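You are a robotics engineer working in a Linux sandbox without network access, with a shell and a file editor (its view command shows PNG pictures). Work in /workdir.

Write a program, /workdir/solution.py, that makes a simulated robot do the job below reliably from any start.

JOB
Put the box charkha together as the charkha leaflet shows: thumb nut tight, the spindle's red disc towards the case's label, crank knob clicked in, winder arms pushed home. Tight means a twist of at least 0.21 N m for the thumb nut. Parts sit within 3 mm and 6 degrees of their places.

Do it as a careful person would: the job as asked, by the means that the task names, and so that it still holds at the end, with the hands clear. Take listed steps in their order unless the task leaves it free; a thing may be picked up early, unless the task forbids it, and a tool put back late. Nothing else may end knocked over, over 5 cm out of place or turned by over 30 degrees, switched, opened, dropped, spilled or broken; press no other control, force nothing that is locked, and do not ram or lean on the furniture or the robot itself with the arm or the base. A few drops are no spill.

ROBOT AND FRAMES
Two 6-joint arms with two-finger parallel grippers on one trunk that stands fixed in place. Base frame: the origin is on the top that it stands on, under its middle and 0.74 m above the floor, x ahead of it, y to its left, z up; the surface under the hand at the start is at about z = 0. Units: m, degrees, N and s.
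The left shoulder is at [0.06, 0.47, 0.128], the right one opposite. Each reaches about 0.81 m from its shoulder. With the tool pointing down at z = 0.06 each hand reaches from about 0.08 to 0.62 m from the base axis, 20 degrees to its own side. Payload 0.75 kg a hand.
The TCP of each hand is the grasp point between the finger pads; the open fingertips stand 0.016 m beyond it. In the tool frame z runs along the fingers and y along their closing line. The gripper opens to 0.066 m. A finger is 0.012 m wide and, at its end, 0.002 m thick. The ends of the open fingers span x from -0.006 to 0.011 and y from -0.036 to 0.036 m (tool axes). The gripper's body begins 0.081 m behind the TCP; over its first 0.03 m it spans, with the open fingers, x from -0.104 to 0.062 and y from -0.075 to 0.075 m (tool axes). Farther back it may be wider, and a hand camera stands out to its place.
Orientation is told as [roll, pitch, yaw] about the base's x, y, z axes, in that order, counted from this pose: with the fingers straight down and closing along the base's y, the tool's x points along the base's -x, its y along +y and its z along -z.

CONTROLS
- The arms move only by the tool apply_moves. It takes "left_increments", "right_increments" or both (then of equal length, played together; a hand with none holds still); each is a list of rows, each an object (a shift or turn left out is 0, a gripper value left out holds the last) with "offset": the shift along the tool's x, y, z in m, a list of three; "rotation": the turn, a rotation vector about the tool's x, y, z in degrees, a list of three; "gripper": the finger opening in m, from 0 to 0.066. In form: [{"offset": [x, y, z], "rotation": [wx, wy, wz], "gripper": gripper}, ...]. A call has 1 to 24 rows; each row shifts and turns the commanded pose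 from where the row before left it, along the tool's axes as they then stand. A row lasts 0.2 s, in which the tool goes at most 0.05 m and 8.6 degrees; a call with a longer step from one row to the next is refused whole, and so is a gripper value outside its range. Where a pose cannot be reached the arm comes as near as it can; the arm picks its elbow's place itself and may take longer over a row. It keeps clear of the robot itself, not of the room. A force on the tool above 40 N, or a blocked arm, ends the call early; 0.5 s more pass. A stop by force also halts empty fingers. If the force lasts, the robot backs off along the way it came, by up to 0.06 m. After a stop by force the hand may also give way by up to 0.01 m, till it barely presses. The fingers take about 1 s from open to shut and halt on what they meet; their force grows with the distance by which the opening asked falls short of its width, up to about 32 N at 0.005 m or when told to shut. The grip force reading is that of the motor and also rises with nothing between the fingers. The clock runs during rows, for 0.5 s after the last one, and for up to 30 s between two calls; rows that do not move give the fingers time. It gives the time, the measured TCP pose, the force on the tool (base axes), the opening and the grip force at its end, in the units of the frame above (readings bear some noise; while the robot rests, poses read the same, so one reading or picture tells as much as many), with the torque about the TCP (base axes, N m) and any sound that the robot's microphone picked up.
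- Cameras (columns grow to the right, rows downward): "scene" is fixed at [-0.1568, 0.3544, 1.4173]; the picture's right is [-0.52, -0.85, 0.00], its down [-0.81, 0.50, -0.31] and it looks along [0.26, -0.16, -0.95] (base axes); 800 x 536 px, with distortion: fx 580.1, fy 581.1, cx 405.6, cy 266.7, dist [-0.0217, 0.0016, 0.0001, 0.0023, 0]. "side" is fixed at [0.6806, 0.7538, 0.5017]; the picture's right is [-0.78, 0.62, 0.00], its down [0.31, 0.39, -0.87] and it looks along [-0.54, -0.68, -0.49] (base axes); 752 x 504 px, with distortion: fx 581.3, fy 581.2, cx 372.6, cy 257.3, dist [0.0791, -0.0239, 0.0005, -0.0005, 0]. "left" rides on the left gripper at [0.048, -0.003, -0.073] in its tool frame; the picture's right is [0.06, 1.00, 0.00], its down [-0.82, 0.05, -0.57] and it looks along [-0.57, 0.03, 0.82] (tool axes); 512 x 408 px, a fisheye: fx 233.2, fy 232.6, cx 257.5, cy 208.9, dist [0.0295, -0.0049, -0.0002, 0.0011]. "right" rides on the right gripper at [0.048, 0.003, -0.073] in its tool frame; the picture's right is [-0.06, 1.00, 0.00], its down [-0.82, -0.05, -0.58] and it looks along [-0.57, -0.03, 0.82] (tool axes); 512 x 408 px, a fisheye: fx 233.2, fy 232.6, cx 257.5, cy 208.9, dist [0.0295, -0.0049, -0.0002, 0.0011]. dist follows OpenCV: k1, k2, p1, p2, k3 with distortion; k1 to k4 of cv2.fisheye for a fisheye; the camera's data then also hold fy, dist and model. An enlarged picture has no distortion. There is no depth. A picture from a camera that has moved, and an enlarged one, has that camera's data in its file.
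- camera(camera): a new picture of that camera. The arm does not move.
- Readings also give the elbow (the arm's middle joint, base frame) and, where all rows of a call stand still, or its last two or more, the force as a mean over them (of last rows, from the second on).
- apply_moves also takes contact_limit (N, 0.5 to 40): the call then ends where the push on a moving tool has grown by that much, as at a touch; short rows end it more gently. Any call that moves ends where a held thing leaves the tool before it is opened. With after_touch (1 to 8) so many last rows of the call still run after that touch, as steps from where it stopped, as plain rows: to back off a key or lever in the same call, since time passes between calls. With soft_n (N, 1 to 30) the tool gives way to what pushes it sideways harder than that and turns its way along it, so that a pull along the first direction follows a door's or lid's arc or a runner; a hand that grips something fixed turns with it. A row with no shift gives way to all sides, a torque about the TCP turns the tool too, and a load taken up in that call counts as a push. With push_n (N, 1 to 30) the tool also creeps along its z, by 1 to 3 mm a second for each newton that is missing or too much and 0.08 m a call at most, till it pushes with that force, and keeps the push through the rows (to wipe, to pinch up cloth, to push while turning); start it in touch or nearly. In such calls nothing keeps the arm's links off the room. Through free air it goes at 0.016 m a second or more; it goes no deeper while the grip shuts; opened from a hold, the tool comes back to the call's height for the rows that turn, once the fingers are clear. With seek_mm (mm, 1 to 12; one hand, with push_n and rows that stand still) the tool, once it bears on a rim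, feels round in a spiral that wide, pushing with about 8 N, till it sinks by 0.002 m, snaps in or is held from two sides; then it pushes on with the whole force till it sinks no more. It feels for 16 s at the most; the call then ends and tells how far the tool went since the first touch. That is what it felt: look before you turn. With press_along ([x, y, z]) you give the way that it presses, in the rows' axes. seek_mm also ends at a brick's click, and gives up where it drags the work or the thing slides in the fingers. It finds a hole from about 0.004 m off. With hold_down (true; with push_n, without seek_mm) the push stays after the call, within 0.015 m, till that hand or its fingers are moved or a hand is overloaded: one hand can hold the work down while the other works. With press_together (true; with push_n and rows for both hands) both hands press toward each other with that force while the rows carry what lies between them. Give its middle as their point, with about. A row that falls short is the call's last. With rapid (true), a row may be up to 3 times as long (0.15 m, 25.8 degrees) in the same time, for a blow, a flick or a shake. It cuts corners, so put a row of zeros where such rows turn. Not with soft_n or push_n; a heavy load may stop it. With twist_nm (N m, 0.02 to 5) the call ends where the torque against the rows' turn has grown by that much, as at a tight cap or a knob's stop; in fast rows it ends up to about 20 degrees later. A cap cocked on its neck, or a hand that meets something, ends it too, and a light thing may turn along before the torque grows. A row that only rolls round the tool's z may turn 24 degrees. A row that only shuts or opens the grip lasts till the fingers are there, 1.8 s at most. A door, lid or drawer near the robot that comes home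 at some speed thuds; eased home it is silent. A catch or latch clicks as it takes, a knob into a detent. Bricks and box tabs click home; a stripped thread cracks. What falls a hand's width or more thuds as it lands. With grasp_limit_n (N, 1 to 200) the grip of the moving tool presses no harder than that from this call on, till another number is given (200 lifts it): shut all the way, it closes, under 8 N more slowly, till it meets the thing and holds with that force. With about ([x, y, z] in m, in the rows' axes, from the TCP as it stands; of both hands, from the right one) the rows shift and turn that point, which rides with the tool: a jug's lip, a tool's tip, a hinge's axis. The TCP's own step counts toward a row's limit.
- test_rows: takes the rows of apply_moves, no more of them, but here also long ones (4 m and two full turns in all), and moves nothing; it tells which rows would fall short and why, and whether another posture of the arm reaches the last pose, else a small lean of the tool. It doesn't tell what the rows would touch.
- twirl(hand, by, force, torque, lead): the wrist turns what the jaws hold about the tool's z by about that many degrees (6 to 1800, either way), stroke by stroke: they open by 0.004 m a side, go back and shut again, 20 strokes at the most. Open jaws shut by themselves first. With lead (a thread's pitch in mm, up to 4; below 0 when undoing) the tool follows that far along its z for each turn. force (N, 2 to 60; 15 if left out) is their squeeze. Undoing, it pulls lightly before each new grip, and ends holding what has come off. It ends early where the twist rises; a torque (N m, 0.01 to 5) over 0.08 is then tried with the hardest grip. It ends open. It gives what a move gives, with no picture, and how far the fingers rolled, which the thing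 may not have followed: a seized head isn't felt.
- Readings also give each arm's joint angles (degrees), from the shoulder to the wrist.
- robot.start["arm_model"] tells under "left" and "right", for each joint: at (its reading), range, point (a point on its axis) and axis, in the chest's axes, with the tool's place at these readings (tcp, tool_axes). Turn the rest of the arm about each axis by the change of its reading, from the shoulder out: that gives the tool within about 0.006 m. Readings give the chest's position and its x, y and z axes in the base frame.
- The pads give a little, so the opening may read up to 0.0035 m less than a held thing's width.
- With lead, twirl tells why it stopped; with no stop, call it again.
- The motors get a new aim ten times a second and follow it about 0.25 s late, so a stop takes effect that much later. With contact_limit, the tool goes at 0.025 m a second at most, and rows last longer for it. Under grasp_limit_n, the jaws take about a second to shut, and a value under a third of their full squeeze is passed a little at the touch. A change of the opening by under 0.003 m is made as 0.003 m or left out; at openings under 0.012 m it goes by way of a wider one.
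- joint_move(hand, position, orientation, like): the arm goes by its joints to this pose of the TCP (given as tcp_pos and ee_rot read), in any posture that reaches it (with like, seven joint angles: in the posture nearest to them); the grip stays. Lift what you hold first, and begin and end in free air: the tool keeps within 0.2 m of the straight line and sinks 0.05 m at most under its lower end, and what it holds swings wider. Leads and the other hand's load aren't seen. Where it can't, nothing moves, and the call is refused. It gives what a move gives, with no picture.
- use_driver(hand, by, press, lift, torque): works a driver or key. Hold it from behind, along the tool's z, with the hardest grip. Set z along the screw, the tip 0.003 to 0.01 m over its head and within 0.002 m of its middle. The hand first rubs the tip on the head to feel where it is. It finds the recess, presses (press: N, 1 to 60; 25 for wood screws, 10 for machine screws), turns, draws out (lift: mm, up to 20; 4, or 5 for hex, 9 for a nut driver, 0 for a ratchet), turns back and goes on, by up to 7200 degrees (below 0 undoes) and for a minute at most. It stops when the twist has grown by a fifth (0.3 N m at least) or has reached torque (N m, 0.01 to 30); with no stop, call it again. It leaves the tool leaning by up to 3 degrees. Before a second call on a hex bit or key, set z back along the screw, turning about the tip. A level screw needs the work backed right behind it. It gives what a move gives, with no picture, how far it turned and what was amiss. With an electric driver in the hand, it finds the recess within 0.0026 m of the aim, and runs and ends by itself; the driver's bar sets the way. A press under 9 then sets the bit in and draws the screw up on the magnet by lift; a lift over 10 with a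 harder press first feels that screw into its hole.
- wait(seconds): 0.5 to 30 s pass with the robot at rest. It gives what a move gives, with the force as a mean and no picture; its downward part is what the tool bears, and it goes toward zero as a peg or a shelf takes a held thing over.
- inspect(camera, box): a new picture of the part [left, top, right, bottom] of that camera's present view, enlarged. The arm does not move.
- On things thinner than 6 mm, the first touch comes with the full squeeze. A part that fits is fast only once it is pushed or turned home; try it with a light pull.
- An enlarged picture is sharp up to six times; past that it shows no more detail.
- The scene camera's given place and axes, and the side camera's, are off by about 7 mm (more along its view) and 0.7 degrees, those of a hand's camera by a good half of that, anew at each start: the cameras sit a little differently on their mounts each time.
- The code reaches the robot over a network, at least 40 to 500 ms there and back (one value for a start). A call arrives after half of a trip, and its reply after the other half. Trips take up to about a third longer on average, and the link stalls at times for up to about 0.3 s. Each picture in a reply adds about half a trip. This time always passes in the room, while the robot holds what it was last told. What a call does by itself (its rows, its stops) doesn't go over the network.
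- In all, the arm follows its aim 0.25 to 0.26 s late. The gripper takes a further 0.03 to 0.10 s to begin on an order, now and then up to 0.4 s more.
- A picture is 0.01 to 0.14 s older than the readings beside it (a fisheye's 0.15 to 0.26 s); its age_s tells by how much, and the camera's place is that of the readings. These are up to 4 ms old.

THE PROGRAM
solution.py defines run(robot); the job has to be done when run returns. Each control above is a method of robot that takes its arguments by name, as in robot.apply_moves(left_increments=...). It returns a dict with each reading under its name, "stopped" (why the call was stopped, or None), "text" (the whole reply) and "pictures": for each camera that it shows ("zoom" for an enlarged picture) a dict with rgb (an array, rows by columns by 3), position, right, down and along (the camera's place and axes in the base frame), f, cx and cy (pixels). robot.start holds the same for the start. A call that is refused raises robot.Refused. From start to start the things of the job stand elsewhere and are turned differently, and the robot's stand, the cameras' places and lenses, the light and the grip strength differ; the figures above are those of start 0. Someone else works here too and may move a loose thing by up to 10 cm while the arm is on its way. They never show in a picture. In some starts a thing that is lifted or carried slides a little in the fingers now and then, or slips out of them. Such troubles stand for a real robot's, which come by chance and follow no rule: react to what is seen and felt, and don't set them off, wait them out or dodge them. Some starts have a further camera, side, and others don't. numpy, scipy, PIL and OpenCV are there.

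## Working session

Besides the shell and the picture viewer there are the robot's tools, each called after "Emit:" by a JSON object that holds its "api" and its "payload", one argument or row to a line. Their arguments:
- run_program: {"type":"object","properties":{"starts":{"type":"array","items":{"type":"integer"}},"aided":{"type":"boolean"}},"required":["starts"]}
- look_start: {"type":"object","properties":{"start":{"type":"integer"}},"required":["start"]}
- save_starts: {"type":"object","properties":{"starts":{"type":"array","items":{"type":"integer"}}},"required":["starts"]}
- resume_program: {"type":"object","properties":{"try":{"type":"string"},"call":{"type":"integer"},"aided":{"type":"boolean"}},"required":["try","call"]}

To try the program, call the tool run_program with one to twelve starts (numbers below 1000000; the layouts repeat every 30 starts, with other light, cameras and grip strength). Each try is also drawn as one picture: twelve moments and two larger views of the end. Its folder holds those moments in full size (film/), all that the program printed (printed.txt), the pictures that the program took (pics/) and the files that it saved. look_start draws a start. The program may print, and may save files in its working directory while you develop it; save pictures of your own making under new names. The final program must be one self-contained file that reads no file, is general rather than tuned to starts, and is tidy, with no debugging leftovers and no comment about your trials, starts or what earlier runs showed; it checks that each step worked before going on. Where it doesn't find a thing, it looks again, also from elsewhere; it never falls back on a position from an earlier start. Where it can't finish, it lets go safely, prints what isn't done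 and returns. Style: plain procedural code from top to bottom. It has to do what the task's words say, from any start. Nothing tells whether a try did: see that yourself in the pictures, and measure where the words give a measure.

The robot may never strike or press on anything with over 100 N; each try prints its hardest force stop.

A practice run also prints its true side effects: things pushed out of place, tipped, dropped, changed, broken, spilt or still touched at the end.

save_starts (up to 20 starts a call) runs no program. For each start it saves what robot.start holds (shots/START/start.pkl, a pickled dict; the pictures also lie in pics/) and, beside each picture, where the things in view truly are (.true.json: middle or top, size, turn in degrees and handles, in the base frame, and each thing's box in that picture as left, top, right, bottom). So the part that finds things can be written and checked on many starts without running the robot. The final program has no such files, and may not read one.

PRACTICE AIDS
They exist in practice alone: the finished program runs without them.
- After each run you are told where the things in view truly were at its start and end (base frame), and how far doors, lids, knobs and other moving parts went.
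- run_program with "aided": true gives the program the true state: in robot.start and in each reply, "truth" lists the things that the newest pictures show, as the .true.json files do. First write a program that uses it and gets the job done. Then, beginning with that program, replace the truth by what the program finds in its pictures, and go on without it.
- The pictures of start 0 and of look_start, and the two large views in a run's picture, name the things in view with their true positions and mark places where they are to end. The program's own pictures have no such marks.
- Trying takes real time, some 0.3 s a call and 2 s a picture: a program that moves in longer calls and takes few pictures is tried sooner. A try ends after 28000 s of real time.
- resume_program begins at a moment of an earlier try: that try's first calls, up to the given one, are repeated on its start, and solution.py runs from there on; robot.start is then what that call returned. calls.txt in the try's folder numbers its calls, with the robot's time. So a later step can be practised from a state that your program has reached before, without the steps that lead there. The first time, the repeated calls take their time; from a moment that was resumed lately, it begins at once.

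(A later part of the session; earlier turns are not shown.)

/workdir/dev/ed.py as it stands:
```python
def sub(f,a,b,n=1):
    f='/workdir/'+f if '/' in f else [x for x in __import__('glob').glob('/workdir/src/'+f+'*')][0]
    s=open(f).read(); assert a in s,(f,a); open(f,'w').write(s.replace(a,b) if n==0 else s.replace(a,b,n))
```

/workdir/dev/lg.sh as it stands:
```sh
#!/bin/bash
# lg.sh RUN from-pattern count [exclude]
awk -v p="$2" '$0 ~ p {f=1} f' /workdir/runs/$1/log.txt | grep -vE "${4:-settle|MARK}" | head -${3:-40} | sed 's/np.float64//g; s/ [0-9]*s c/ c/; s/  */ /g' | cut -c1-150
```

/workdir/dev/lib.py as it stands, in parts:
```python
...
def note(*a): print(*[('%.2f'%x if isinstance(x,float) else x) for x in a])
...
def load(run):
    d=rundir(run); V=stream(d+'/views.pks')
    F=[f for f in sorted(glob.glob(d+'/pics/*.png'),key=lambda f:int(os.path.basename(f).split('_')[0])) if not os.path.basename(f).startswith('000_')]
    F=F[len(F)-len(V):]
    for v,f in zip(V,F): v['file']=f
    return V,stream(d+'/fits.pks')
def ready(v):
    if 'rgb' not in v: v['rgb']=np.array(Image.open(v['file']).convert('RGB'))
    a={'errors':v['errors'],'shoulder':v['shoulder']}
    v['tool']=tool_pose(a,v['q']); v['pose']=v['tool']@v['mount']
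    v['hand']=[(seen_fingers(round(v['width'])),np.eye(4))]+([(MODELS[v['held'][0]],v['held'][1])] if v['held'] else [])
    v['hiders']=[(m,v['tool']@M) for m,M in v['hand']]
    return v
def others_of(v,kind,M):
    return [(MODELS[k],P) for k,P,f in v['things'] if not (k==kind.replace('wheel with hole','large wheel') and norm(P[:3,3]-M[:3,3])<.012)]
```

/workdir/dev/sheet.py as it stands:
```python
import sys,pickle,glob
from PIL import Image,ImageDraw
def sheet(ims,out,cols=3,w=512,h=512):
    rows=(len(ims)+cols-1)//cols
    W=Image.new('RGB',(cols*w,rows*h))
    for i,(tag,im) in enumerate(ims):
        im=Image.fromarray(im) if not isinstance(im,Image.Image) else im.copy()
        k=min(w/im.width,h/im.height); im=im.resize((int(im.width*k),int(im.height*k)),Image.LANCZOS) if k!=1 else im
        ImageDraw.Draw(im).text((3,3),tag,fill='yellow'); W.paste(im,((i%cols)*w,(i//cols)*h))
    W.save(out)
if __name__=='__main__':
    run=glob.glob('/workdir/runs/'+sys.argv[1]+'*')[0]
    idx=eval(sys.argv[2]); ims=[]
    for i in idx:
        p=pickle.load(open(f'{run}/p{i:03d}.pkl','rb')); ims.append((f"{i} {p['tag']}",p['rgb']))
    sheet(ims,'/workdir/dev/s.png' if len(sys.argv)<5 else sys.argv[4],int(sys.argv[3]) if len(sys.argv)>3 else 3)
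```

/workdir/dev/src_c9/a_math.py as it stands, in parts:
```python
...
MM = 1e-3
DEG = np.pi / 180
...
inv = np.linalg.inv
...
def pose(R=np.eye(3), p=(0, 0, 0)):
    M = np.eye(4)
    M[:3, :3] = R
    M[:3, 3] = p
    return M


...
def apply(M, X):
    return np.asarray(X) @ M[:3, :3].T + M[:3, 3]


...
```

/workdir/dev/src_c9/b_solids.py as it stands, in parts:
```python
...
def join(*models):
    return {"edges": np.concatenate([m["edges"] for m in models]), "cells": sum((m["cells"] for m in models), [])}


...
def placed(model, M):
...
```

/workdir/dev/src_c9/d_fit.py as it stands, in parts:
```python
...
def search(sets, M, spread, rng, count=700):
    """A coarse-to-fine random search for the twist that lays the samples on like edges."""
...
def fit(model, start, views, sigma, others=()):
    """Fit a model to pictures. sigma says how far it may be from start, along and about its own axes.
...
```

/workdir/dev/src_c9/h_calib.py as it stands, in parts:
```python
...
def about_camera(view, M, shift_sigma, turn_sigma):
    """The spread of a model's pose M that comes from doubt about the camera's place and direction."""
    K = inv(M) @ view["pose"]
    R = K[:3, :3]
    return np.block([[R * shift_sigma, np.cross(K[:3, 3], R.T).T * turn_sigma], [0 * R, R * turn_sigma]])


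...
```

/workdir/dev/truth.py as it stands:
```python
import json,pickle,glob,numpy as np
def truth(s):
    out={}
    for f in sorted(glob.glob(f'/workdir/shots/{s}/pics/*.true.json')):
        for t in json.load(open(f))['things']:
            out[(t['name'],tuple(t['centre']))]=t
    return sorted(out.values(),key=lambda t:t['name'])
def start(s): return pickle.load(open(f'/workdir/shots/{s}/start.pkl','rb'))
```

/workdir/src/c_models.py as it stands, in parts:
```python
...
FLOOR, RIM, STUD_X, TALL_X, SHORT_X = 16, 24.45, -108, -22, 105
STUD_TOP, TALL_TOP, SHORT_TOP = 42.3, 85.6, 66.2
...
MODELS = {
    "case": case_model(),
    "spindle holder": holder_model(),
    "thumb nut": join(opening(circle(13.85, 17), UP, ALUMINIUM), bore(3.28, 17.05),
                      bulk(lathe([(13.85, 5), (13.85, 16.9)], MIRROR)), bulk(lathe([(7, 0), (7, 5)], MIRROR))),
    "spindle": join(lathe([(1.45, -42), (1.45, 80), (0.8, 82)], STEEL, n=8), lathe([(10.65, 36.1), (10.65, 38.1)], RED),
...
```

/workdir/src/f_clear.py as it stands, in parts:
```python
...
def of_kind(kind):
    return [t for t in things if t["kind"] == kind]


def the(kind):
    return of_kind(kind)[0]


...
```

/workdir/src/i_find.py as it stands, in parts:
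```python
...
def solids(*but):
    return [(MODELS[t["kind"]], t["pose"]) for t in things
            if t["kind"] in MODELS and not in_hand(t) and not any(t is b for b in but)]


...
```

```bash
cd /workdir; dev/lg.sh 035_start99 "plan large" 24 "MARK|  part"; echo ...; dev/lg.sh 035_start99 "c697. plan large" 30 "MARK|  part|settle" | head -18; sed -n 1,12p dev/show.py | cut -c1-160
```

```text
[p111 c386] plan large wheel 0.11 right goal width 30.60 depth 0.00 least 3.00 tilt 0.10
[p112 c390] look large wheel [1.77 0.88] [-0.68 -1.03 0.37] [ 0.06 -0.13 -0.26]
[p112 c391] settle [-0.16 0.9 -0.73] 0.29 [ 0.07 0.07 0.1 0.15 -0.4 0.11]
[p112 c392] at grasp [-0.87 0.14 0.08]
[p113 c396] grip large wheel 0.86 [-0.16 0.58 -0.46] [-0.03 -0.17 0.06] w 27.20
[p115 c400] grip large wheel 0.79 [-0.23 0.2 9.74] [-0.11 1.61 -0.37] w 27.20
[p116 c401] case 0.90 [0.57 2.56 0.18] [-0.49 0.24 0.06]
[p116 c401] change [-0.44 2.11 10.74] [ 0.65 -1.7 0.3 ]
[p116 c404] settle [ 0.03 0.66 -0.75] 0.26 [-0.04 0.26 -0.27 0.2 0.17 -0.12]
[p118 c407] grip large wheel 0.70 [ 0.02 -0.11 -0.07] [ 0.16 0.04 -0.04] w 27.20
[p118 c407] case 0.94 [-1.28 -0.54 -0.03] [-0.07 0.16 -0.02]
[p118 c407] change [-1.33 -0.53 -0.1 ] [-0.01 0.05 0.06]
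[p118 c408] settle [ 0.93 0.03 -0.19] 0.25 [-0.06 0.05 -0.04 -0.1 -0.1 0.18]
[p118 c409] settle [ 0.64 1.24 -0.69] 0.32 [-0.07 0.15 -0.1 0.2 -0.27 -0.01]
[p118 c410] settle [-0.07 -0.07 -1.88] 0.02 [-0.01 0.07 0.26 0.02 -0.34 0.01]
[p120 c413] grip large wheel 0.74 [0.01 0.02 0.01] [ 0.04 -0.01 -0.06] w 27.20
[p120 c413] case 0.95 [-0.12 -0.27 -0.18] [-0.01 0.03 0.01]
[p120 c413] change [-0.15 -0.3 -0.17] [-0.01 0.03 0.05]
[p120 c414] slip on 1.40 [ 0.84 0.01 36.8 ] [-1.3 -0.9 11.7]
[p122 c420] grip large wheel 0.77 [-0.04 0.1 0.15] [-0.01 0.08 -0.47] w 27.20
[p123 c421] case 0.91 [1.31 1.86 0.65] [-0.06 -0.3 0.04]
[p123 c421] change [1.6 1.67 0.39] [-0.13 -0.36 0.43]
[p123 c424] settle [ 0.23 0.81 -1.3 ] 0.06 [ 0.02 0.19 -0.05 0.02 -0.18 0.05]
[p123 c425] settle [-0.96 0.61 -1.67] 0.27 [ 0.16 0.27 -0.1 -0.04 0.1 0.2 ]
...
[p214 c697] plan large wheel 0.42 right goal width 30.60 depth 0.00 least 3.00 tilt 14.90
[p215 c700] look large wheel [1.76 0.88] [-1.42 -0.48 -0.28] [ 0.11 -0.31 2.37]
[p215 c703] at grasp [0.07 1.2 0.36]
[p216 c707] grip large wheel 0.81 [ 0.15 -0.78 -0.33] [-0.09 -0.58 -0.28] w 27.40
[p218 c711] grip large wheel 0.73 [-0.03 0.01 0.35] [-0.23 0.12 -1.44] w 27.40
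[p219 c712] case 0.95 [ 2. 0.1 -2.28] [ 0.48 -0.32 0.1 ]
[p219 c712] change [ 2.26 0.98 -1.03] [-0.16 0.32 1.44]
[p221 c719] grip large wheel 0.71 [-0.14 0.04 -0.13] [-0.04 0.27 -0.07] w 27.40
[p221 c719] case 0.84 [-1.06 -0.01 1.53] [-0.01 0.11 -0.02]
[p221 c719] change [-1.2 0.12 1.37] [ 0.15 -0.27 0.05]
[p223 c724] grip large wheel 0.71 [-0. -0.03 0.02] [-0.04 -0.01 -0.02] w 27.40
[p223 c724] case 0.86 [ 0.1 -0.01 0.56] [-0. -0.02 0. ]
[p223 c724] change [ 0.14 -0. 0.58] [0.02 0.01 0.02]
[p223 c725] slip on 6.37 [-0.03 0.6 31.83] [ 0.4 -0.3 0.8]
[p223 c727] home 0.27 [-0.03 -0.09 0.27] [-0.2 0.6 8.7]
[p224 c731] case 0.92 [0.04 0.84 0.18] [ 0.1 0.11 -0.03]
[p225 c732] SEATED large wheel 0.68 [ 0.32 1.12 -0.06] [-0.23 0.44 -0.05]
[p227 c736] hole 3.53 350.40 1.00
# show.py RUN "[picture numbers]" [cols] [size]: pictures with the fits that used them
from lib import *
ims=[]
for spec in sys.argv[1].split('+'):
  run,idx=spec.split(':')
  V,F=load(run)
  for n in eval(idx):
    v=ready(V[n]); fs=[f for f in F if v['n'] in f['views']]
    items=[(MODELS[f['kind']],f['M']) for f in fs]
    o=others_of(v,fs[-1]['kind'],fs[-1]['start']) if fs else []
    ims.append(('%s %d '%(run,v['n'])+' '.join('%s %.2f'%(f['tag'],f['score']) for f in fs),draw(v,items,o) if 'RAW' not in os.environ else v['rgb']))
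c=int(sys.argv[2]) if len(sys.argv)>2 else 3; w=int(sys.argv[3]) if len(sys.argv)>3 else 512
```

```bash
cd /workdir/dev; python3 show.py "035_start99:[118,119,220,221]" 2 700; tail -2 show.py; ls -t /workdir/pics | head -2
```

```text
c=int(sys.argv[2]) if len(sys.argv)>2 else 3; w=int(sys.argv[3]) if len(sys.argv)>3 else 512
sheet(ims,'/workdir/dev/s.png',min(c,len(ims)),w,w)
```

View /workdir/dev/s.png

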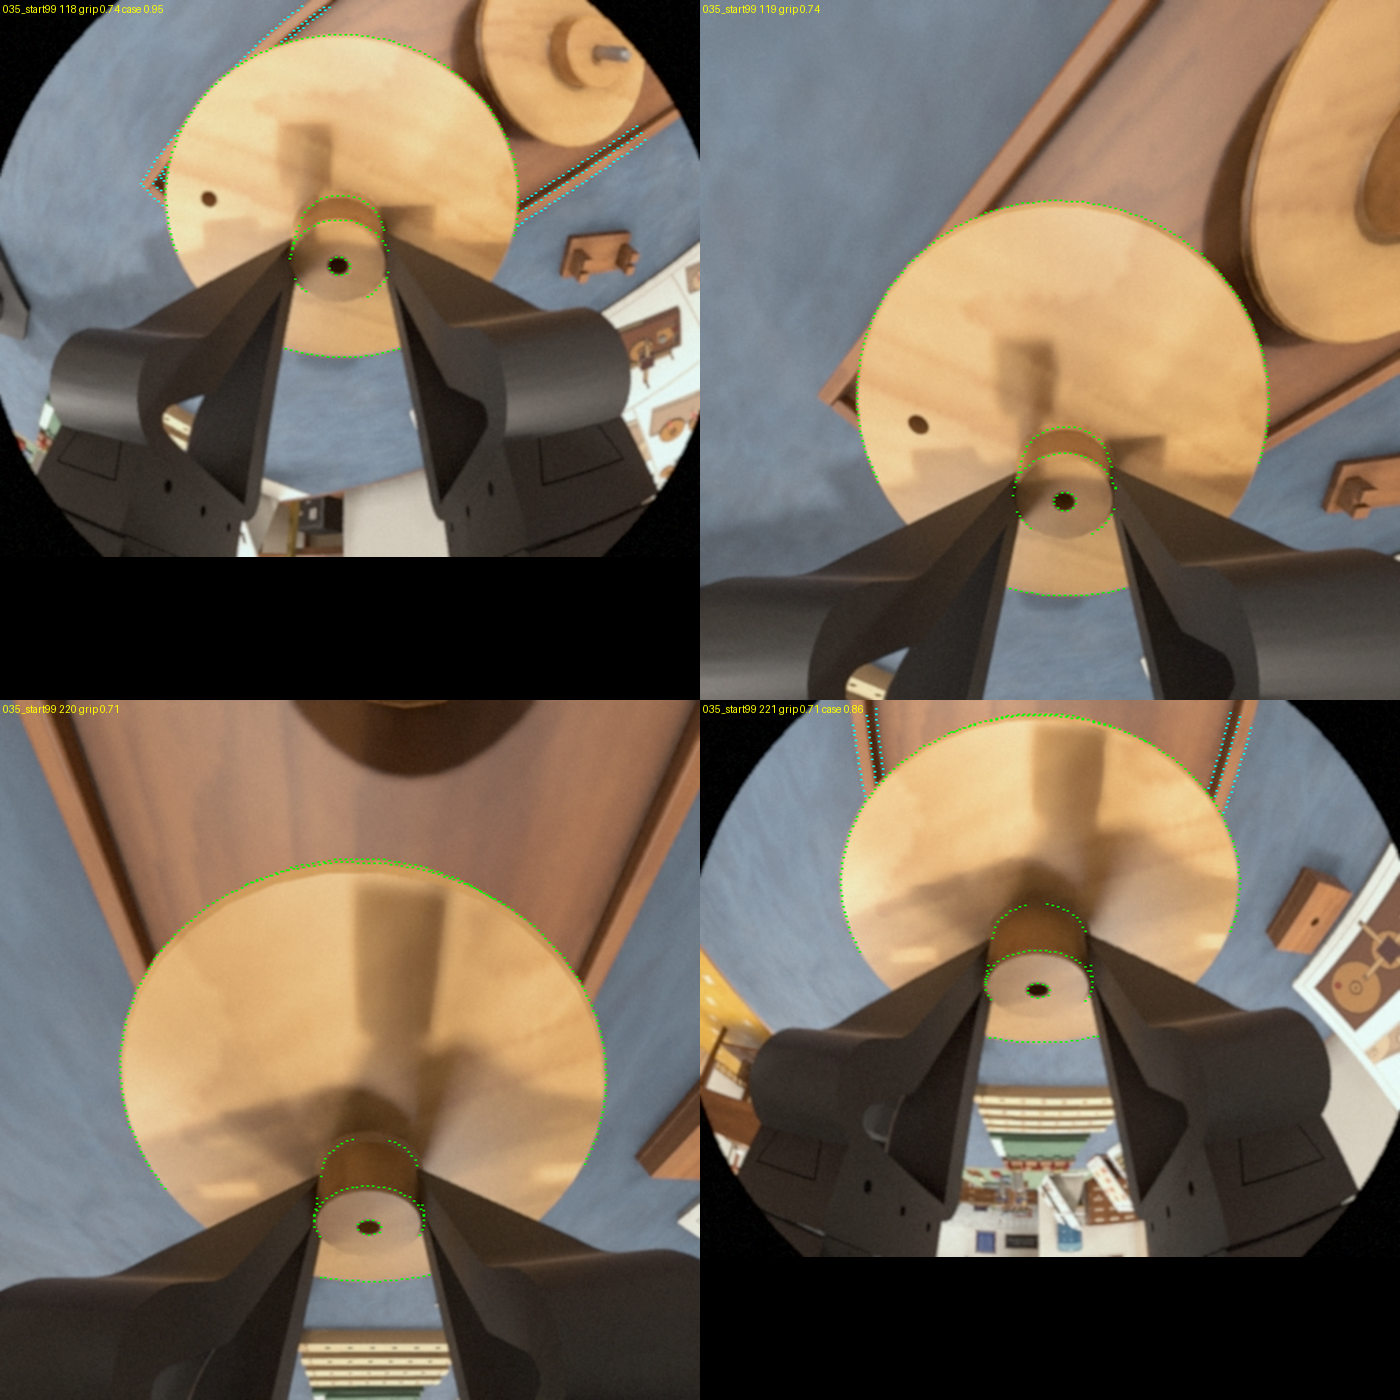

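```bash
cd /workdir; cat > dev/slips.py <<'E'
import glob,re,sys,collections
D=collections.defaultdict(list)
for f in sorted(sum([glob.glob('/workdir/runs/%s_*/log.txt'%r) for r in sys.argv[1:]],[])):
    kind=None;n=0
    for l in open(f):
        m=re.search(r'MARK fetched (.*) cpu',l)
        if m: kind=m.group(1)
        m=re.search(r'slip on (\S+)',l)
        if m:
            n+=1
            if float(m.group(1))>3.5: D[kind].append((n,f.split('start')[1].split('/')[0])); n=0
for k,v in D.items(): print(k,len(v),['%s:%d'%(s,n) for n,s in v if n>1])
E
python3 dev/slips.py 027 028 031 035; cat src/d_fit.py | sed -n 95,216p
```

```text
spindle holder 45 []
thumb nut 44 ['54:2', '68:2', '83:2', '76:2', '77:2', '78:2']
spindle 43 []
brass bush 86 ['76:3', '79:2']
small wheel 43 ['54:2', '56:2', '58:2', '70:2', '82:2', '83:2', '73:3', '76:3', '78:2', '80:2', '84:2', '94:2', '95:2', '98:2', '99:3']
large wheel 43 ['58:2', '65:2', '66:2', '69:2', '77:2', '86:2', '98:3', '99:13']
crank knob 43 ['52:2', '53:4', '56:4', '58:4', '60:4', '61:5', '62:2', '65:2', '66:4', '67:4', '69:2', '82:2', '83:4', '90:4', '77:2', '78:4', '80:2', '81:4', '88:2', '91:4', '96:2']
winder hub 42 ['83:2', '95:2']
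winder arm 160 ['55:2', '58:3', '83:3', '83:4', '80:2', '84:2']
    matt = colour[..., 3:].max(0) == 0
    slack = 0.6 * MM + 4 * norm(to, axis=1) / view["f"]
    ok = (depth.max(0) > norm(to, axis=1) - slack) & (depth.min(0) > norm(to, axis=1) - 6 * slack)
    ok &= norm(step, axis=1) > 0.4
    return {"X": X[ok], "D": D[ok], "step": unit(step * matt)[ok], "weight": np.minimum(1, norm(step[ok], axis=1) / 2)}


def linearise(samples, M, view):
    """Pixels and normals of the samples, and how the pixels move with a twist of the model."""
    K = inv(view["pose"]) @ M
    X = samples["X"]
    P = apply(K, X)
    u = pixels(view, P)
    J = np.stack([(pixels(view, P + 1e-6 * K[:3, a]) - u) / 1e-6 for a in range(3)], 2)
    tangent = unit((J @ samples["D"][..., None])[..., 0])
    return u, np.c_[-tangent[:, 1], tangent[:, 0]], np.concatenate([J, np.cross(X[:, None], J)], 2)


def toned(view, level=0):
    """The picture's tones, halved in size so many times."""
    levels = view.setdefault("tones", [])
    while len(levels) <= level:
        levels.append(cv2.pyrDown(levels[-1]) if levels else tones(view["rgb"]))
    return levels[level]


def strength(change, step):
    """How much of a measured change in tone counts: all that goes with the expected step, else a part of it."""
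    return np.maximum((change * step).sum(-1), np.where(step.any(-1), 0.6, 0.75) * norm(change, axis=-1))


def likeness(change, step):
    """How well measured changes in tone agree with the expected steps, from 0 to 1."""
    along = np.maximum(strength(change, step), 0) ** 2
    return along / (along + 0.25) * along / ((change * change).sum(-1) + 1e-6)


def read_at(image, u):
    u = u.astype(np.float32)
    return cv2.remap(image, u[..., 0], u[..., 1], cv2.INTER_LINEAR, borderMode=cv2.BORDER_REPLICATE)


def search(sets, M, spread, rng, count=700):
    """A coarse-to-fine random search for the twist that lays the samples on like edges."""
    lin = []
    for view, samples in sets:
        pick = slice(None, None, 1 + len(samples["X"]) * len(sets) // 160)
        lin.append((view, samples["step"][pick].astype(np.float32), samples["weight"][pick],
                    *[a[pick] for a in linearise(samples, M, view)]))
    x = rng.standard_normal((count, 6)) @ spread.T
    x[0], size, to_sigma = 0, 1.0, inv(spread)
    while True:
        score, finest = -0.01 * (norm(x @ to_sigma.T, axis=1) ** 2) / 6, True
        for view, step, weight, u, n, J in lin:
            reach = size * np.sqrt(((n[:, None] @ J @ spread) ** 2).sum((1, 2)).mean())
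            level = int(np.clip(np.ceil(np.log2(reach / 3.5)), 0, 4))
            finest &= reach < 1.6
            at = (u + (x @ J.reshape(-1, 6).T).reshape(len(x), -1, 2)) / 2 ** level
            image = toned(view, level)
            change = read_at(image, at + 1.3 * n) - read_at(image, at - 1.3 * n)
            score += likeness(change, step) @ weight / weight.sum() / len(lin)
        best = x[np.argsort(-score)[:12]]
        if finest or size < 0.02:
            return best[0]
        size /= 2
        x = best[np.arange(count // 2) % 12] + size * rng.standard_normal((count // 2, 6)) @ spread.T
        x[:12] = best


def edge_offsets(view, samples, u, n, reach):
    """For each sample, the likeliest edge along its normal: its change in tone, its distance and its likeness."""
    s = np.arange(-reach - 3, reach + 3.01, 0.5)
    line = u[:, None] + s[:, None] * n[:, None]
    side = 1.5 * np.c_[n[:, 1], -n[:, 0]][:, None]
    profile = sum(read_at(toned(view), line + k * side) for k in (-1, 0, 1)) / 3
    k = np.arange(-5, 6) * 0.5
    kernel = k * np.exp(-k * k / 1.3)
    change = cv2.filter2D(profile, -1, (3 * kernel / (kernel @ k))[None].astype(np.float32))[:, 5:-5]
    s = s[6:-6]
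    along = strength(change, samples["step"][:, None])
    peak = (along[:, 1:-1] > along[:, :-2]) & (along[:, 1:-1] >= along[:, 2:])
    like = likeness(change[:, 1:-1], samples["step"][:, None]) * peak
    j, i = (like * np.exp(-(s / reach) ** 2)).argmax(1), np.arange(len(u))
    a, b, c = along[i, j], along[i, j + 1], along[i, j + 2]
    return change[i, j + 1], s[j] + np.clip(0.25 * (a - c) / np.minimum(a - 2 * b + c, -1e-6), -0.5, 0.5), like[i, j]


def fit(model, start, views, sigma, others=()):
    """Fit a model to pictures. sigma says how far it may be from start, along and about its own axes.

    Blur shifts an edge towards its darker side, so that shift is fitted too, for each of the three tones.
    Returns the pose, the share of its outline that lies on like edges, and the pose's covariance.
    """
    spread = np.diag(sigma) if np.ndim(sigma) == 1 else sigma
    prior = np.diag([0, 0, 0, 0, 0, 0, 8.0, 16, 16])
    prior[:6, :6] = inv(spread @ spread.T)
    M, H, score, x = start, prior, 0.0, np.zeros(9)
    for stage, reaches in enumerate([(), (4, 3), (2.5, 2, 2)]):
        sets = [(v, outline(v.get("subject", model), M, v, others)) for v in views]
        sets = [(v, s) for v, s in sets if len(s["X"]) >= 8]
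        if not sets:
            return start, 0.0, spread @ spread.T
        if stage == 0:
            M = M @ twist(search(sets, M, spread, np.random.default_rng(0)))
        for reach in reaches:
            rows = []
            for view, samples in sets:
                u, n, J = linearise(samples, M, view)
                change, d, like = edge_offsets(view, samples, u, n, reach)
                rows.append(np.c_[(n[:, None] @ J)[:, 0], np.tanh(change / 3), d, like, samples["weight"]])
            rows = np.vstack(rows)
            J, d, like, weight = rows[:, :9], *rows[:, 9:].T
            x, away = np.r_[np.zeros(6), x[6:]], np.r_[untwist(inv(start) @ M), 0, 0, 0]
            for width in (0.8, 0.55, 0.35, 0.35) if reach == 4 else (0.35,) * 4:
                w = like * weight / (1 + ((d - J @ x) / (width * reach)) ** 2) ** 2
                H = prior + J.T @ (J * w[:, None])
                x = np.linalg.solve(H, J.T @ (w * d) - prior @ away)
            M = M @ twist(x[:6])
            score = np.average(np.minimum(1, like / 0.4) * (np.abs(d - J @ x) < 1.2), weights=weight)
    return M, score, inv(H)[:6, :6]
```

```bash
cd /workdir/dev; sed -n 1,200p lib.py | grep -n "def \|^import\|^from" | cut -c1-170; grep -n "def record" -A8 hooks.py | cut -c1-200; grep -n "def placed" -A6 ../src/b_solids.py;  grep -n "def join" -A4 ../src/b_solids.py; grep -n "def about_camera" -A8 ../src/*.py | cut -c1-170; grep -n "subject" ../src/*.py | cut -c1-170
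```

```text
1:import glob,pickle,sys,json,time,os
3:from PIL import Image
4:from sheet import sheet
6:def note(*a): print(*[('%.2f'%x if isinstance(x,float) else x) for x in a])
7:def keep(v): pass
8:def rundir(r): return glob.glob(f'/workdir/runs/{r}')[0]
9:def views_of(run,idx=None):
17:def draw(v,items,others=(),scale=1,gamma=.8):
24:from truth import truth,start as start_of
25:def fake(run):
34:def true_case(s):
38:def calibrated(s):
42:def true_things(s,C):
50:def stream(f):
58:def record(*a): pass
59:def load(run):
65:def ready(v):
72:def others_of(v,kind,M):
17:def record(tag, kind, start, M, score, views, spread):
18-    _pk.dump(dict(tag=tag, kind=kind, start=start, M=M, score=score, views=[v["n"] for v in views], spread=spread), open("fits.pks", "ab"))
19-def mark(name):
20-    _pk.dump(({n: {k: v for k, v in a.items() if k not in ("robot", "rays")} for n, a in arms.items()}, things), open("ck_%d.pkl" % _LOG["calls"], "wb"))
21-    note("MARK", name, "cpu %.0f" % _tm.process_time())
22-def restore(robot, path):
23-    A, T = _pk.load(open(path, "rb"))
24-    arms.clear(); arms.update(A); things[:] = T
25-    for a in arms.values():
79:def placed(model, M):
80-    R, p = M[:3, :3], M[:3, 3]
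81-    edges = model["edges"] @ R.T
82-    edges[:, :2] += p
83-    cells = []
84-    for c in model["cells"]:
85-        n = c["planes"][:, :3] @ R.T
58:def join(*models):
59-    return {"edges": np.concatenate([m["edges"] for m in models]), "cells": sum((m["cells"] for m in models), [])}
60-
61-
62-def skin(model, gap=4 * MM):
../src/h_calib.py:19:def about_camera(view, M, shift_sigma, turn_sigma):
../src/h_calib.py-20-    """The spread of a model's pose M that comes from doubt about the camera's place and direction."""
../src/h_calib.py-21-    K = inv(M) @ view["pose"]
../src/h_calib.py-22-    R = K[:3, :3]
../src/h_calib.py-23-    return np.block([[R * shift_sigma, np.cross(K[:3, 3], R.T).T * turn_sigma], [0 * R, R * turn_sigma]])
../src/h_calib.py-24-
../src/h_calib.py-25-
../src/h_calib.py-26-def sight_case(view, case, doubt, others=(), zooms=()):
../src/h_calib.py-27-    """Fit the case in one view and keep the result for calibrating. Returns the fit's score."""
../src/d_fit.py:193:        sets = [(v, outline(v.get("subject", model), M, v, others)) for v in views]
../src/h_calib.py:9:    views = [dict(v, pose=arm["mount"], hiders=[], subject=seen_fingers(round(v["width"], 1))) for v in views]
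```

```bash
cd /workdir/dev; sed -n 59,80p lib.py | cut -c1-220; cat > t_land.py <<'E'
from lib import *
import re
for run in sorted(os.path.basename(r) for r in glob.glob('/workdir/runs/035_*')+glob.glob('/workdir/runs/031_start7[3-9]')):
    L=open('/workdir/runs/%s/log.txt'%run).read().split('\n'); on=False; tries=[]
    for l in L:
        if 'MARK fetched' in l: on='large' in l
        m=re.search(r'\[p(\d+) .*slip on (\S+)',l)
        if m and on: tries.append((int(m.group(1)),float(m.group(2))))
    V,F=load(run); out=[]
    for p,d in tries[:2]+tries[8:10]+tries[12:]:
        f=[f for f in F if f['tag']=='case' and f['views'][0]<p][-1]; v=ready(V[f['views'][0]]); C=f['start']
        v['hiders']=v['hiders']
        sw=pose(np.eye(3),np.array([TALL_X,0,FLOOR+12])*MM)
        others=[o for o in others_of(v,'case',C)]
        rest=[o for o in others if o[0] is not MODELS['small wheel']]
        r=[]
        for model,oth,k in ((MODELS['case'],others,.5),(join(MODELS['case'],placed(MODELS['small wheel'],sw)),rest,.5),(join(MODELS['case'],placed(MODELS['small wheel'],sw)),rest,1.5)):
            M,sc,cov=fit(model,C,[v],about_camera(v,C,1.5*MM*k,.3*DEG*k),oth)
            r.append('%.2f %s'%(sc,np.round(apply(inv(f['M'])@M,np.array([SHORT_X,0,SHORT_TOP])*MM)[:2]/MM-(SHORT_X,0),1)))
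        print(run[9:],p,d,' | '.join(r))
E
python3 t_land.py
```

```text
def load(run):
    d=rundir(run); V=stream(d+'/views.pks')
    F=[f for f in sorted(glob.glob(d+'/pics/*.png'),key=lambda f:int(os.path.basename(f).split('_')[0])) if not os.path.basename(f).startswith('000_')]
    F=F[len(F)-len(V):]
    for v,f in zip(V,F): v['file']=f
    return V,stream(d+'/fits.pks')
def ready(v):
    if 'rgb' not in v: v['rgb']=np.array(Image.open(v['file']).convert('RGB'))
    a={'errors':v['errors'],'shoulder':v['shoulder']}
    v['tool']=tool_pose(a,v['q']); v['pose']=v['tool']@v['mount']
    v['hand']=[(seen_fingers(round(v['width'])),np.eye(4))]+([(MODELS[v['held'][0]],v['held'][1])] if v['held'] else [])
    v['hiders']=[(m,v['tool']@M) for m,M in v['hand']]
    return v
def others_of(v,kind,M):
    return [(MODELS[k],P) for k,P,f in v['things'] if not (k==kind.replace('wheel with hole','large wheel') and norm(P[:3,3]-M[:3,3])<.012)]
73 112 6.79 0.91 [-0. -0.] | 0.84 [-0.1 -0. ] | 0.85 [ 0.1 -0. ]
74 100 7.22 0.91 [0. 0.] | 0.80 [0.1 0. ] | 0.82 [0.1 0.2]
75 99 7.35 0.92 [ 0. -0.] | 0.92 [0. 0.] | 0.92 [0.2 0.1]
76 137 7.49 0.94 [-0.  0.] | 0.87 [-0.1 -0. ] | 0.87 [-0.2 -0.1]
77 116 1.05 0.89 [0. 0.] | 0.85 [ 0.8 -0.2] | 0.86 [ 1.  -0.2]
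77 121 5.92 0.86 [ 0. -0.] | 0.86 [ 0.5 -0.2] | 0.86 [ 0.7 -0.2]
78 119 6.98 0.97 [ 0. -0.] | 0.92 [0.6 0. ] | 0.92 [0.7 0. ]
79 107 7.11 0.91 [ 0. -0.] | 0.91 [-0.  0.] | 0.91 [0.1 0.1]
85 101 7.41 0.91 [ 0. -0.] | 0.91 [0. 0.] | 0.90 [ 0.1 -0. ]
86 115 2.67 0.88 [ 0. -0.] | 0.88 [0.4 0.2] | 0.87 [0.7 0.1]
86 120 8.03 0.81 [0. 0.] | 0.83 [-0.  -0.1] | 0.86 [ 0.4 -0.1]
87 116 8.04 0.93 [0. 0.] | 0.92 [-0.  0.] | 0.93 [ 0.1 -0.2]
88 100 8.21 0.91 [-0. -0.] | 0.85 [0.5 0. ] | 0.87 [ 0.7 -0. ]
91 96 11.14 0.94 [-0.  0.] | 0.91 [0. 0.] | 0.91 [ 0.1 -0. ]
92 99 7.18 0.93 [ 0. -0.] | 0.90 [-0.  0.] | 0.93 [-0.   0.3]
94 105 6.5 0.86 [-0. -0.] | 0.85 [-0.2  0.1] | 0.85 [-0.1  0.3]
95 121 7.21 0.88 [-0. -0.] | 0.88 [-0. -0.] | 0.88 [-0.  -0.1]
96 102 6.67 0.92 [-0. -0.] | 0.83 [ 0.2 -0.1] | 0.85 [ 0.6 -0.1]
97 103 6.68 0.94 [-0. -0.] | 0.95 [ 0. -0.] | 0.96 [ 0.2 -0.1]
98 107 0.48 0.94 [-0. -0.] | 0.88 [-0.4 -0. ] | 0.87 [-0.6 -0.2]
98 112 0.68 0.96 [-0.  0.] | 0.90 [-0.2 -0. ] | 0.89 [-0.3 -0.2]
99 120 1.4 0.95 [0. 0.] | 0.85 [ 1.7 -0.1] | 0.88 [ 1.9 -0.2]
99 127 1.61 0.96 [ 0. -0.] | 0.75 [ 1.4 -0. ] | 0.85 [ 2.4 -0.3]
99 182 2.24 0.86 [0. 0.] | 0.60 [ 0.2 -0. ] | 0.86 [ 4.6 -0.8]
99 189 2.72 0.81 [ 0. -0.] | 0.56 [ 0.2 -0. ] | 0.85 [ 4.6 -0.7]
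99 223 6.37 0.86 [0. 0.] | 0.86 [0. 0.] | 0.88 [-0.  0.]
```

```bash
cd /workdir; python3 - <<'E'
import sys; sys.path.insert(0,'dev')
from ed import sub
sub('m_','''    """Fit the case in the pictures. Returns whether they show it clearly."""
    case = the("case")
    M = case["pose"]
''','''    """Fit the case in the pictures, with the small wheel once that is on. Returns whether they show it clearly."""
    case, wheels = the("case"), [t for t in of_kind("small wheel") if t["fitted"]]
    M, model = case["pose"], join(MODELS["case"], *[placed(MODELS[t["kind"]], t["seat"]["local"]) for t in wheels])
''')
sub('m_','''fit(MODELS["case"], M, views, spread, solids(case))
    note("  case"''','''fit(model, M, views, spread, solids(case, *wheels))
    note("  case"''')
E
dev/lg.sh 035_start95 "plan thumb" 75 "settle|MARK|change|  part|look|at grasp"
```

```text
[p37 c90] plan thumb nut 1.47 right [0.29 0.03 0.02] width 27.70 depth 0.00 least 3.00 tilt 0.00
[p38 c95] TROUBLE the thumb nut is not where it was
[p40 c99] found thumb nut 0.92 [ 0.5 -0.17 0. ] 0.00
[p40 c99] plan thumb nut 1.47 right [0.29 0.03 0.02] width 27.70 depth 0.00 least 3.00 tilt 0.00
[p42 c108] grip thumb nut 0.59 [ 0.05 -0.24 0.1 ] [-0.04 0.81 0.07] w 27.00
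[p43 c111] grip thumb nut 0.59 [-0.07 -0.01 0.05] [ 0.12 -0.03 -0.26] w 27.00
[p43 c113] set down [ 0.74 0.3 -1.05]
[p44 c117] plan thumb nut 0.21 left goal width 27.70 depth 0.15 least 3.00 tilt 0.05
[p46 c128] grip thumb nut 0.56 [-0.21 0.44 -0.47] [-0.02 -1.1 0.06] w 27.00
[p48 c132] grip thumb nut 0.64 [ 1.32 -0.15 -1.88] [ 0.04 1.77 -0.48] w 27.00
[p49 c133] case 0.81 [ 1.74 -0.01 0.12] [ 0.04 0.72 -0.07]
[p51 c139] grip thumb nut 0.65 [-0.02 -0.03 0.06] [-0.01 -0.03 0.02] w 27.00
[p51 c139] case 0.92 [-0.07 -0.07 -0.04] [ 0.02 -0.09 0.07]
[p51 c140] slip on 6.94 [-0.52 0.48 7.36] [ 0.6 -0.3 0.6]
[p51 c145] stroke [ 0.24 -1.24 3.67] 0.08 26.30
[p51 c149] stroke [ 0.01 -0.16 2.88] 0.04 26.60
[p51 c153] stroke [ 0.02 -0.45 2.29] 0.04 26.60
[p51 c157] stroke [-0.57 -0.64 1.49] 0.11 26.30
[p51 c161] stroke [-1.37 -0.77 1.5 ] 0.05 26.60
[p51 c165] stroke [-2.2 -0.43 1.04] 0.06 26.30
[p51 c169] stroke [-1.4 -0.17 0.7 ] 0.03 26.60
[p51 c173] twists [ 0. -0.03 0.03] 0.06 24.80
[p51 c173] stroke [1.3 0.8 1.06] 0.03 24.80
[p51 c174] TROUBLE the thumb nut is not held as it should be
[p52 c179] case 0.31 [11.21 -2.77 -2.55] [-0.43 -0.68 -0.12]
[p54 c189] case again [(0.6341321309413646), (0.6361682284476589)] [ 0.01 -0.01 -0. ]
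[p56 c193] case 0.92 [-0.05 -0.78 0.13] [-0.24 -0.16 0.44]
[p57 c194] SEATED thumb nut 0.92 [0.47 0.16 0.13] [-0.15 0.08 0. ]
[p58 c206] twists [ 0. -0. 0.05 0.21] 0.06 26.30
[p59 c211] case 0.89 [ 1.78 -0.25 0.08] [ 0.11 -0.18 -0.37]
[p60 c212] SEATED thumb nut 0.78 [0.18 0.39 0.48] [-0.05 0.1 -0.01]
[p61 c223] twists [0. 0.14 0.07 0.14 0.29 0.35] 0.06 26.30
[p62 c227] case 0.92 [0.09 0.11 0.14] [ 0.02 0.13 -0.04]
[p63 c228] SEATED thumb nut 0.73 [0.02 0.21 0.55] [-0.14 0.02 -0.02]
[p63 c228] plan spindle 0.17 left goal width 13.50 depth 0.00 least 3.00 tilt 7.50
[p65 c238] grip spindle 0.74 [0.62 0.48 0.91] [ 0.06 -0.43 -0.02] w 12.20
[p67 c242] grip spindle 0.82 [-0.73 -0.13 1.69] [-0.08 -1.64 0.34] w 12.20
[p67 c242] case 0.91 [-0.37 0.57 -0.24] [-0.01 -0.14 0.19]
[p70 c249] grip spindle 0.82 [-0.01 0.04 0.06] [-0.01 -0.42 0.14] w 12.20
[p70 c249] case 0.91 [-0.04 0.03 -0.16] [ 0. 0.02 -0.03]
[p71 c251] slip on 6.96 [ 0.36 0.45 10.05] [ 0.3 -0.4 1.3]
[p71 c252] home -0.63 [ 0.47 -0.47 -0.63] [0.3 0.6 9.3]
[p72 c256] case 0.88 [ 0.46 -0.37 0.08] [ 0.15 0.26 -0.11]
[p74 c258] SEATED spindle 0.87 [ 0.35 0.02 -0.85] [-0.07 0.01 -0.15]
[p74 c258] plan brass bush 0.43 right goal width 18 depth 0.27 least 3.00 tilt 0.00
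[p76 c270] grip brass bush 0.83 [ 0.39 -0.02 0.3 ] [-0.17 -0.78 -0. ] w 16.60
[p78 c274] grip brass bush 0.84 [-0.05 -0.02 0.15] [0.07 0.13 0.15] w 16.60
[p79 c275] case 0.76 [ 1.49 0.06 -0.13] [ 0.24 0.12 -0.1 ]
[p81 c281] grip brass bush 0.81 [ 0.01 -0. -0.01] [0.02 0.13 0.01] w 16.60
[p81 c281] case 0.86 [ 0.34 -0.1 0.05] [-0. -0.03 -0.05]
[p81 c282] slip on 7.18 [ 0.09 -0.13 43.02] [1.4 1.1 2. ]
[p81 c284] home -0.65 [ 0.59 -0.01 -0.65] [-0.7 0.2 7.7]
[p82 c288] case 0.88 [-0.15 0.15 -0.36] [ 0.01 -0.01 0.02]
[p83 c289] SEATED brass bush 0.86 [ 0.02 -0.02 0.4 ] [ 0.01 -0.32 -0.01]
[p83 c289] plan brass bush 0.53 left goal width 18 depth 0.39 least 3.00 tilt 7.50
[p85 c300] grip brass bush 0.83 [ 0.33 -0.28 -0.32] [-0.15 -0.67 -0.11] w 16.60
[p87 c304] grip brass bush 0.91 [-0.06 0.01 0.15] [0.09 0.41 0.14] w 16.60
[p88 c305] case 0.79 [-1.28 0.03 0.85] [-0.44 0.18 0.18]
[p90 c312] grip brass bush 0.88 [-0.03 0. 0.09] [ 0.02 -0. 0.01] w 16.60
[p90 c312] case 0.93 [-0.17 -0.14 -0.02] [ 0.04 -0.02 -0.05]
[p90 c313] slip on 5.30 [ 0.24 0.5 64.3 ] [-0.2 -0.9 0.5]
[p90 c317] home -0.39 [ 0.17 -0.54 -0.39] [ 0.3 -0.2 7.1]
[p91 c321] case 0.93 [-0.67 0.01 -0.25] [ 0.02 -0.42 -0.08]
[p92 c322] SEATED brass bush 0.87 [0.34 0.16 0.17] [ 0.06 -0.24 -0.02]
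[p92 c322] plan small wheel 0.76 right goal width 30.40 depth 0.15 least 3.00 tilt 22.50
[p94 c334] grip small wheel 0.79 [-0.48 0.33 1.16] [-0.07 -0.44 0.16] w 27.00
[p96 c338] grip small wheel 0.69 [0.03 0.1 0.11] [0.05 0.25 0.11] w 27.00
[p97 c339] case 0.93 [-1.56 -1.73 1.92] [0.2 0.28 0.07]
[p99 c347] grip small wheel 0.60 [ 1.63 -0.04 4.2 ] [-0.05 0.48 0.09] w 27.00
[p99 c347] case 0.86 [ 3.2 -0.24 -1.98] [-0.07 -0.29 -0.23]
[p101 c352] grip small wheel 0.61 [ 0.03 -0.03 0.02] [ 0.01 -0.11 0.01] w 27.00
[p101 c352] case 0.89 [ 0.1 -0.06 -0.76] [-0.03 0.01 -0.06]
[p101 c353] slip on 2.99 [ 0.05 0.42 54.61] [1.1 0.5 0.5]
[p103 c359] grip small wheel 0.65 [ 0.03 0.08 -0.18] [ 0.12 -2.07 0.06] w 27.00
[p104 c360] case 0.93 [-2.03 0.83 2.3 ] [-0.07 0.25 0.14]
```

```bash
cd /workdir; cat src/a_math.py; cat src/g_look.py src/h_calib.py; sed -n 1,60p src/d_fit.py
```

```text
"""Put the box charkha together, part by part, in the order of its leaflet.

The hand cameras do all the measuring: 3D models of the parts, the case and the
fingers are fitted to the edges in their pictures.
"""
from functools import lru_cache

import numpy as np
import cv2
from scipy.optimize import least_squares
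from scipy.spatial import ConvexHull, cKDTree
from scipy.spatial.transform import Rotation

MM = 1e-3
DEG = np.pi / 180
UP = np.array([0.0, 0.0, 1.0])
inv = np.linalg.inv
norm = np.linalg.norm


# ---------------------------------------------------------------- poses

def rot_x(a):
    c, s = np.cos(a), np.sin(a)
    return np.array([[1, 0, 0], [0, c, -s], [0, s, c]])


def rot_y(a):
    c, s = np.cos(a), np.sin(a)
    return np.array([[c, 0, s], [0, 1, 0], [-s, 0, c]])


def rot_z(a):
    c, s = np.cos(a), np.sin(a)
    return np.array([[c, -s, 0], [s, c, 0], [0, 0, 1]])


def rot(vector):
    return cv2.Rodrigues(np.asarray(vector, float))[0]


def rotvec(R):
    return Rotation.from_matrix(R[:3, :3]).as_rotvec()


def pose(R=np.eye(3), p=(0, 0, 0)):
    M = np.eye(4)
    M[:3, :3] = R
    M[:3, 3] = p
    return M


def shift(x, y, z):
    return pose(p=(x, y, z))


def twist(x):
    """Pose from a shift and a rotation vector."""
    return pose(rot(x[3:6]), x[:3])


def untwist(M):
    return np.r_[M[:3, 3], rotvec(M)]


def apply(M, X):
    return np.asarray(X) @ M[:3, :3].T + M[:3, 3]


def unit(v):
    return v / (norm(v, axis=-1, keepdims=True) + 1e-15)


def wrap(a, period=2 * np.pi):
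    return (a + period / 2) % period - period / 2


def bearing(degrees):
    return np.cos(degrees * DEG), np.sin(degrees * DEG), 0


def heading(v):
    return np.arctan2(v[1], v[0])


def tilt_of(M):
    return np.arccos(np.clip(M[2, 2], -1, 1))


def turn_onto(a, b):
    """The shortest rotation that takes the direction a to the direction b."""
    axis = np.cross(a, b)
    return rot(unit(axis) * np.arctan2(norm(axis), np.dot(a, b)))


def about(point, R):
    """A rotation about a point."""
    return pose(R, point - R @ point)


def upright(p, yaw=0.0):
    return pose(rot_z(yaw), p)


# ---------------------------------------------------------------- looking

def camera_pose(picture):
    U, _, V = np.linalg.svd(np.c_[picture["right"], picture["down"], picture["along"]])
    return pose(U @ V, picture["position"])


def aimed(view):
    """The view, with the camera's pose by the arm's present calibration."""
    arm = arms[view["arm"]]
    view["tool"] = tool_pose(arm, view["q"])
    view["pose"] = view["tool"] @ arm["mount"]
    view["hiders"] = [(model, view["tool"] @ M) for model, M in view["hand"]]
    return view


def take_picture(arm, points=None, margin=14):
    """A picture by the hand's camera; given points, an enlarged one of what lies round them."""
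    if points is None:
        reply = arm["robot"].camera(camera=arm["name"])
    else:
        u = pixels(arm["lens"], apply(inv(tool_pose(arm) @ arm["mount"]), points))
        half = float(np.clip((u.max(0) - u.min(0)).max() / 2 + margin, 72, 150))
        x, y = np.clip((u.max(0) + u.min(0)) / 2, half, (512 - half, 408 - half)).tolist()
        reply = arm["robot"].inspect(camera=arm["name"], box=[x - half, y - half, x + half, y + half])
    view = dict(next(iter(reply["pictures"].values())), arm=arm["name"], q=arm["q"], width=arm["width"])
    keep(view)  #DBG
    view["hand"] = [(seen_fingers(round(arm["width"])), np.eye(4))]
    if arm["held"]:
        view["hand"].append((MODELS[arm["held"]["kind"]], arm["held"]["grip"]))
    return aimed(view)


def viewpoints(arm, target, distance, way=-UP, yaws=range(0, 360, 30)):
    """Tool poses from which the camera has a free view of the target, the likeliest first."""
    sight = DOWN @ unit(np.array([-0.12, 0, 1]))
    ways = [way] + [rot(lean * DEG * unit(np.cross(way, (np.cos(a), np.sin(a), 0.01)))) @ way
                    for lean in (12, 24, 36, 48) for a in np.arange(8) * np.pi / 4]
    found = []
    for w in ways:
        for yaw in yaws:
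            R = turn_onto(rot_z(yaw * DEG) @ sight, w) @ rot_z(yaw * DEG) @ DOWN
            M = pose(R, target - w * distance - R @ arm["mount"][:3, 3])
            q = aim(arm, M)
            if in_range(q, 1.5):
                found.append((np.arccos(min(1, w @ way)) + 0.05 * np.abs(q - arm["q"]).sum(), len(found), M, q))
    points = obstacles()
    return (M for _, _, M, q in sorted(found) if arm_gap(arm, q, OPEN, points, arm["held"]) > 20 * MM)


def nearest_arms(point):
    return sorted(arms.values(), key=lambda arm: abs(norm(arm["shoulder"] - point) - 0.38))


def look_at(arm, target, distance, **more):
    """Go and take a picture of the target, or return None if the hand cannot get there."""
    for _, M in zip(range(3), viewpoints(arm, target, distance, **more)):
        try:
            travel(arm, M)
        except Trouble:
            continue
        return take_picture(arm)


# ---------------------------------------------------------------- calibrating the arms

BACKDROP = [(bulk(box(-900, 900, -900, 900, 300, 310, (340, 340, 340))), np.eye(4))]
ERROR_SPREAD = np.r_[np.radians([2, 2, 2, 2, 2, 2]), np.full(3, 6 * MM)]


def fit_mount(arm, views):
    """Find where the camera sits on the hand from pictures of the fingers. Returns how well they fit."""
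    views = [dict(v, pose=arm["mount"], hiders=[], subject=seen_fingers(round(v["width"], 1))) for v in views]
    sigma = [4 * MM] * 3 + [0.25 * DEG] * 3
    tries = [fit(None, shift(0, 0, z * MM), views, sigma, BACKDROP) for z in (0, -4, 4)]
    M, score, _ = max(tries, key=lambda t: t[1])
    note("mount", arm["name"], untwist(M) / MM, [round(t[1], 2) for t in tries])  #DBG
    if score > 0.5:
        arm["mount"] = inv(M) @ arm["mount"]
    return score


def about_camera(view, M, shift_sigma, turn_sigma):
    """The spread of a model's pose M that comes from doubt about the camera's place and direction."""
    K = inv(M) @ view["pose"]
    R = K[:3, :3]
    return np.block([[R * shift_sigma, np.cross(K[:3, 3], R.T).T * turn_sigma], [0 * R, R * turn_sigma]])


def sight_case(view, case, doubt, others=(), zooms=()):
    """Fit the case in one view and keep the result for calibrating. Returns the fit's score."""
    M = case["pose"]
    for k in (doubt, doubt / 3) if doubt > 1 else (doubt,):
        M, score, cov = fit(MODELS["case"], M, [view, *zooms], about_camera(view, M, 2.5 * MM * k, 0.6 * DEG * k), others)
    if score > 0.55:
        play_in_joints = about_camera(view, M, 0.6 * MM, 0.12 * DEG)
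        weight = inv(np.linalg.cholesky(2 * cov + play_in_joints @ play_in_joints.T))
        arms[view["arm"]]["sightings"].append((view["q"], inv(view["tool"]) @ M, weight))
    return score


def misfits(arm, errors, case_pose):
    trial = dict(arm, errors=errors)
    out = [weight @ untwist(inv(tool_pose(trial, q) @ seen) @ case_pose) for q, seen, weight in arm["sightings"]]
    return np.concatenate([errors / ERROR_SPREAD] + [r / (1 + r @ r / 16) ** 0.4 for r in out])


def calibrate_both(case):
    """Fit the arms' joint offsets, the shifts of their bases and the place of the case to all sightings of it."""
    def case_pose(x):
        return upright((x[18], x[19], 0), x[20])

    left, right, M = arms["left"], arms["right"], case["pose"]
    x = least_squares(lambda x: np.r_[misfits(left, x[:9], case_pose(x)), misfits(right, x[9:18], case_pose(x))],
                      np.r_[left["errors"], right["errors"], M[:2, 3], heading(M[:, 0])], ftol=1e-4).x
    left["errors"], right["errors"], case["pose"] = x[:9], x[9:18], case_pose(x)


# ---------------------------------------------------------------- fitting models to pictures

SURE = 0.5  # the share of a model's outline that has to lie on edges for a fit to be believed


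def pixels(view, X):
    """Where points of the camera's frame lie in the picture."""
    x, y, z = X[..., 0], X[..., 1], X[..., 2]
    if view.get("model") == "fisheye":
        r = np.hypot(x, y) + 1e-12
        t = np.arctan2(r, z)
        k1, k2, k3, k4 = view["dist"]
        s = t * (1 + t * t * (k1 + t * t * (k2 + t * t * (k3 + t * t * k4)))) / r
    else:
        s = 1 / np.maximum(z, 1e-3)
    return np.stack([view["cx"] + view["f"] * s * x, view["cy"] + view.get("fy", view["f"]) * s * y], -1)


def pixel_rays(view):
    """The direction of each pixel of a fisheye picture, in the camera's frame."""
    h, w = view["rgb"].shape[:2]
    x, y = np.meshgrid((np.arange(w) - view["cx"]) / view["f"], (np.arange(h) - view["cy"]) / view["fy"])
    r, t = np.hypot(x, y) + 1e-12, np.linspace(0, 1.55, 300)
    t = np.interp(r, (pixels(view, np.c_[np.sin(t), 0 * t, np.cos(t)])[:, 0] - view["cx"]) / view["f"], t)
    return np.stack([np.sin(t) * x / r, np.sin(t) * y / r, np.cos(t)], -1).astype(np.float32)


def in_picture(view, u, margin=4):
    h, w = view["rgb"].shape[:2]
    ok = (u[..., 0] > margin) & (u[..., 0] < w - 1 - margin) & (u[..., 1] > margin) & (u[..., 1] < h - 1 - margin)
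    if view.get("model") == "fisheye":
        ok &= np.hypot(u[..., 0] - view["cx"], u[..., 1] - view["cy"]) < 0.48 * w - margin
    return ok


def tones(rgb):
    """Brightness and two hue channels, on a log scale so that shadows change only the first."""
    g = np.log(np.asarray(rgb, np.float32) + 24)
    return np.stack([g.mean(-1) / 0.3, (g[..., 0] - g[..., 2]) / 0.22, (g[..., 0] - g[..., 1]) / 0.18], -1)


def cast(scene, eye, rays):
    """Distance to, and shaded colour of, the first solid along each ray."""
    depth = np.full(len(rays), 9.0)
    colour = np.tile(np.r_[CLOTH, 0.0], (len(rays), 1))
    for model, M in scene:
        R = M[:3, :3]
        o, d = (eye - M[:3, 3]) @ R, rays @ R
        for c in model["cells"]:
            to = c["middle"] - o
            near = np.flatnonzero(to @ to - np.maximum(d @ to, 0) ** 2 < c["radius"] ** 2)
            if len(near) == 0:
                continue
            n = c["planes"][:, :3]
            rate = d[near] @ n.T
            t = (c["planes"][:, 3] - n @ o) / np.where(rate == 0, 1e-12, rate)
            entry = np.where(rate < 0, t, -1.0)
            face = entry.argmax(1)
            first = entry[np.arange(len(near)), face]
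            hit = (first > 0) & (first < np.where(rate >= 0, t, 9.0).min(1)) & (first < depth[near])
```

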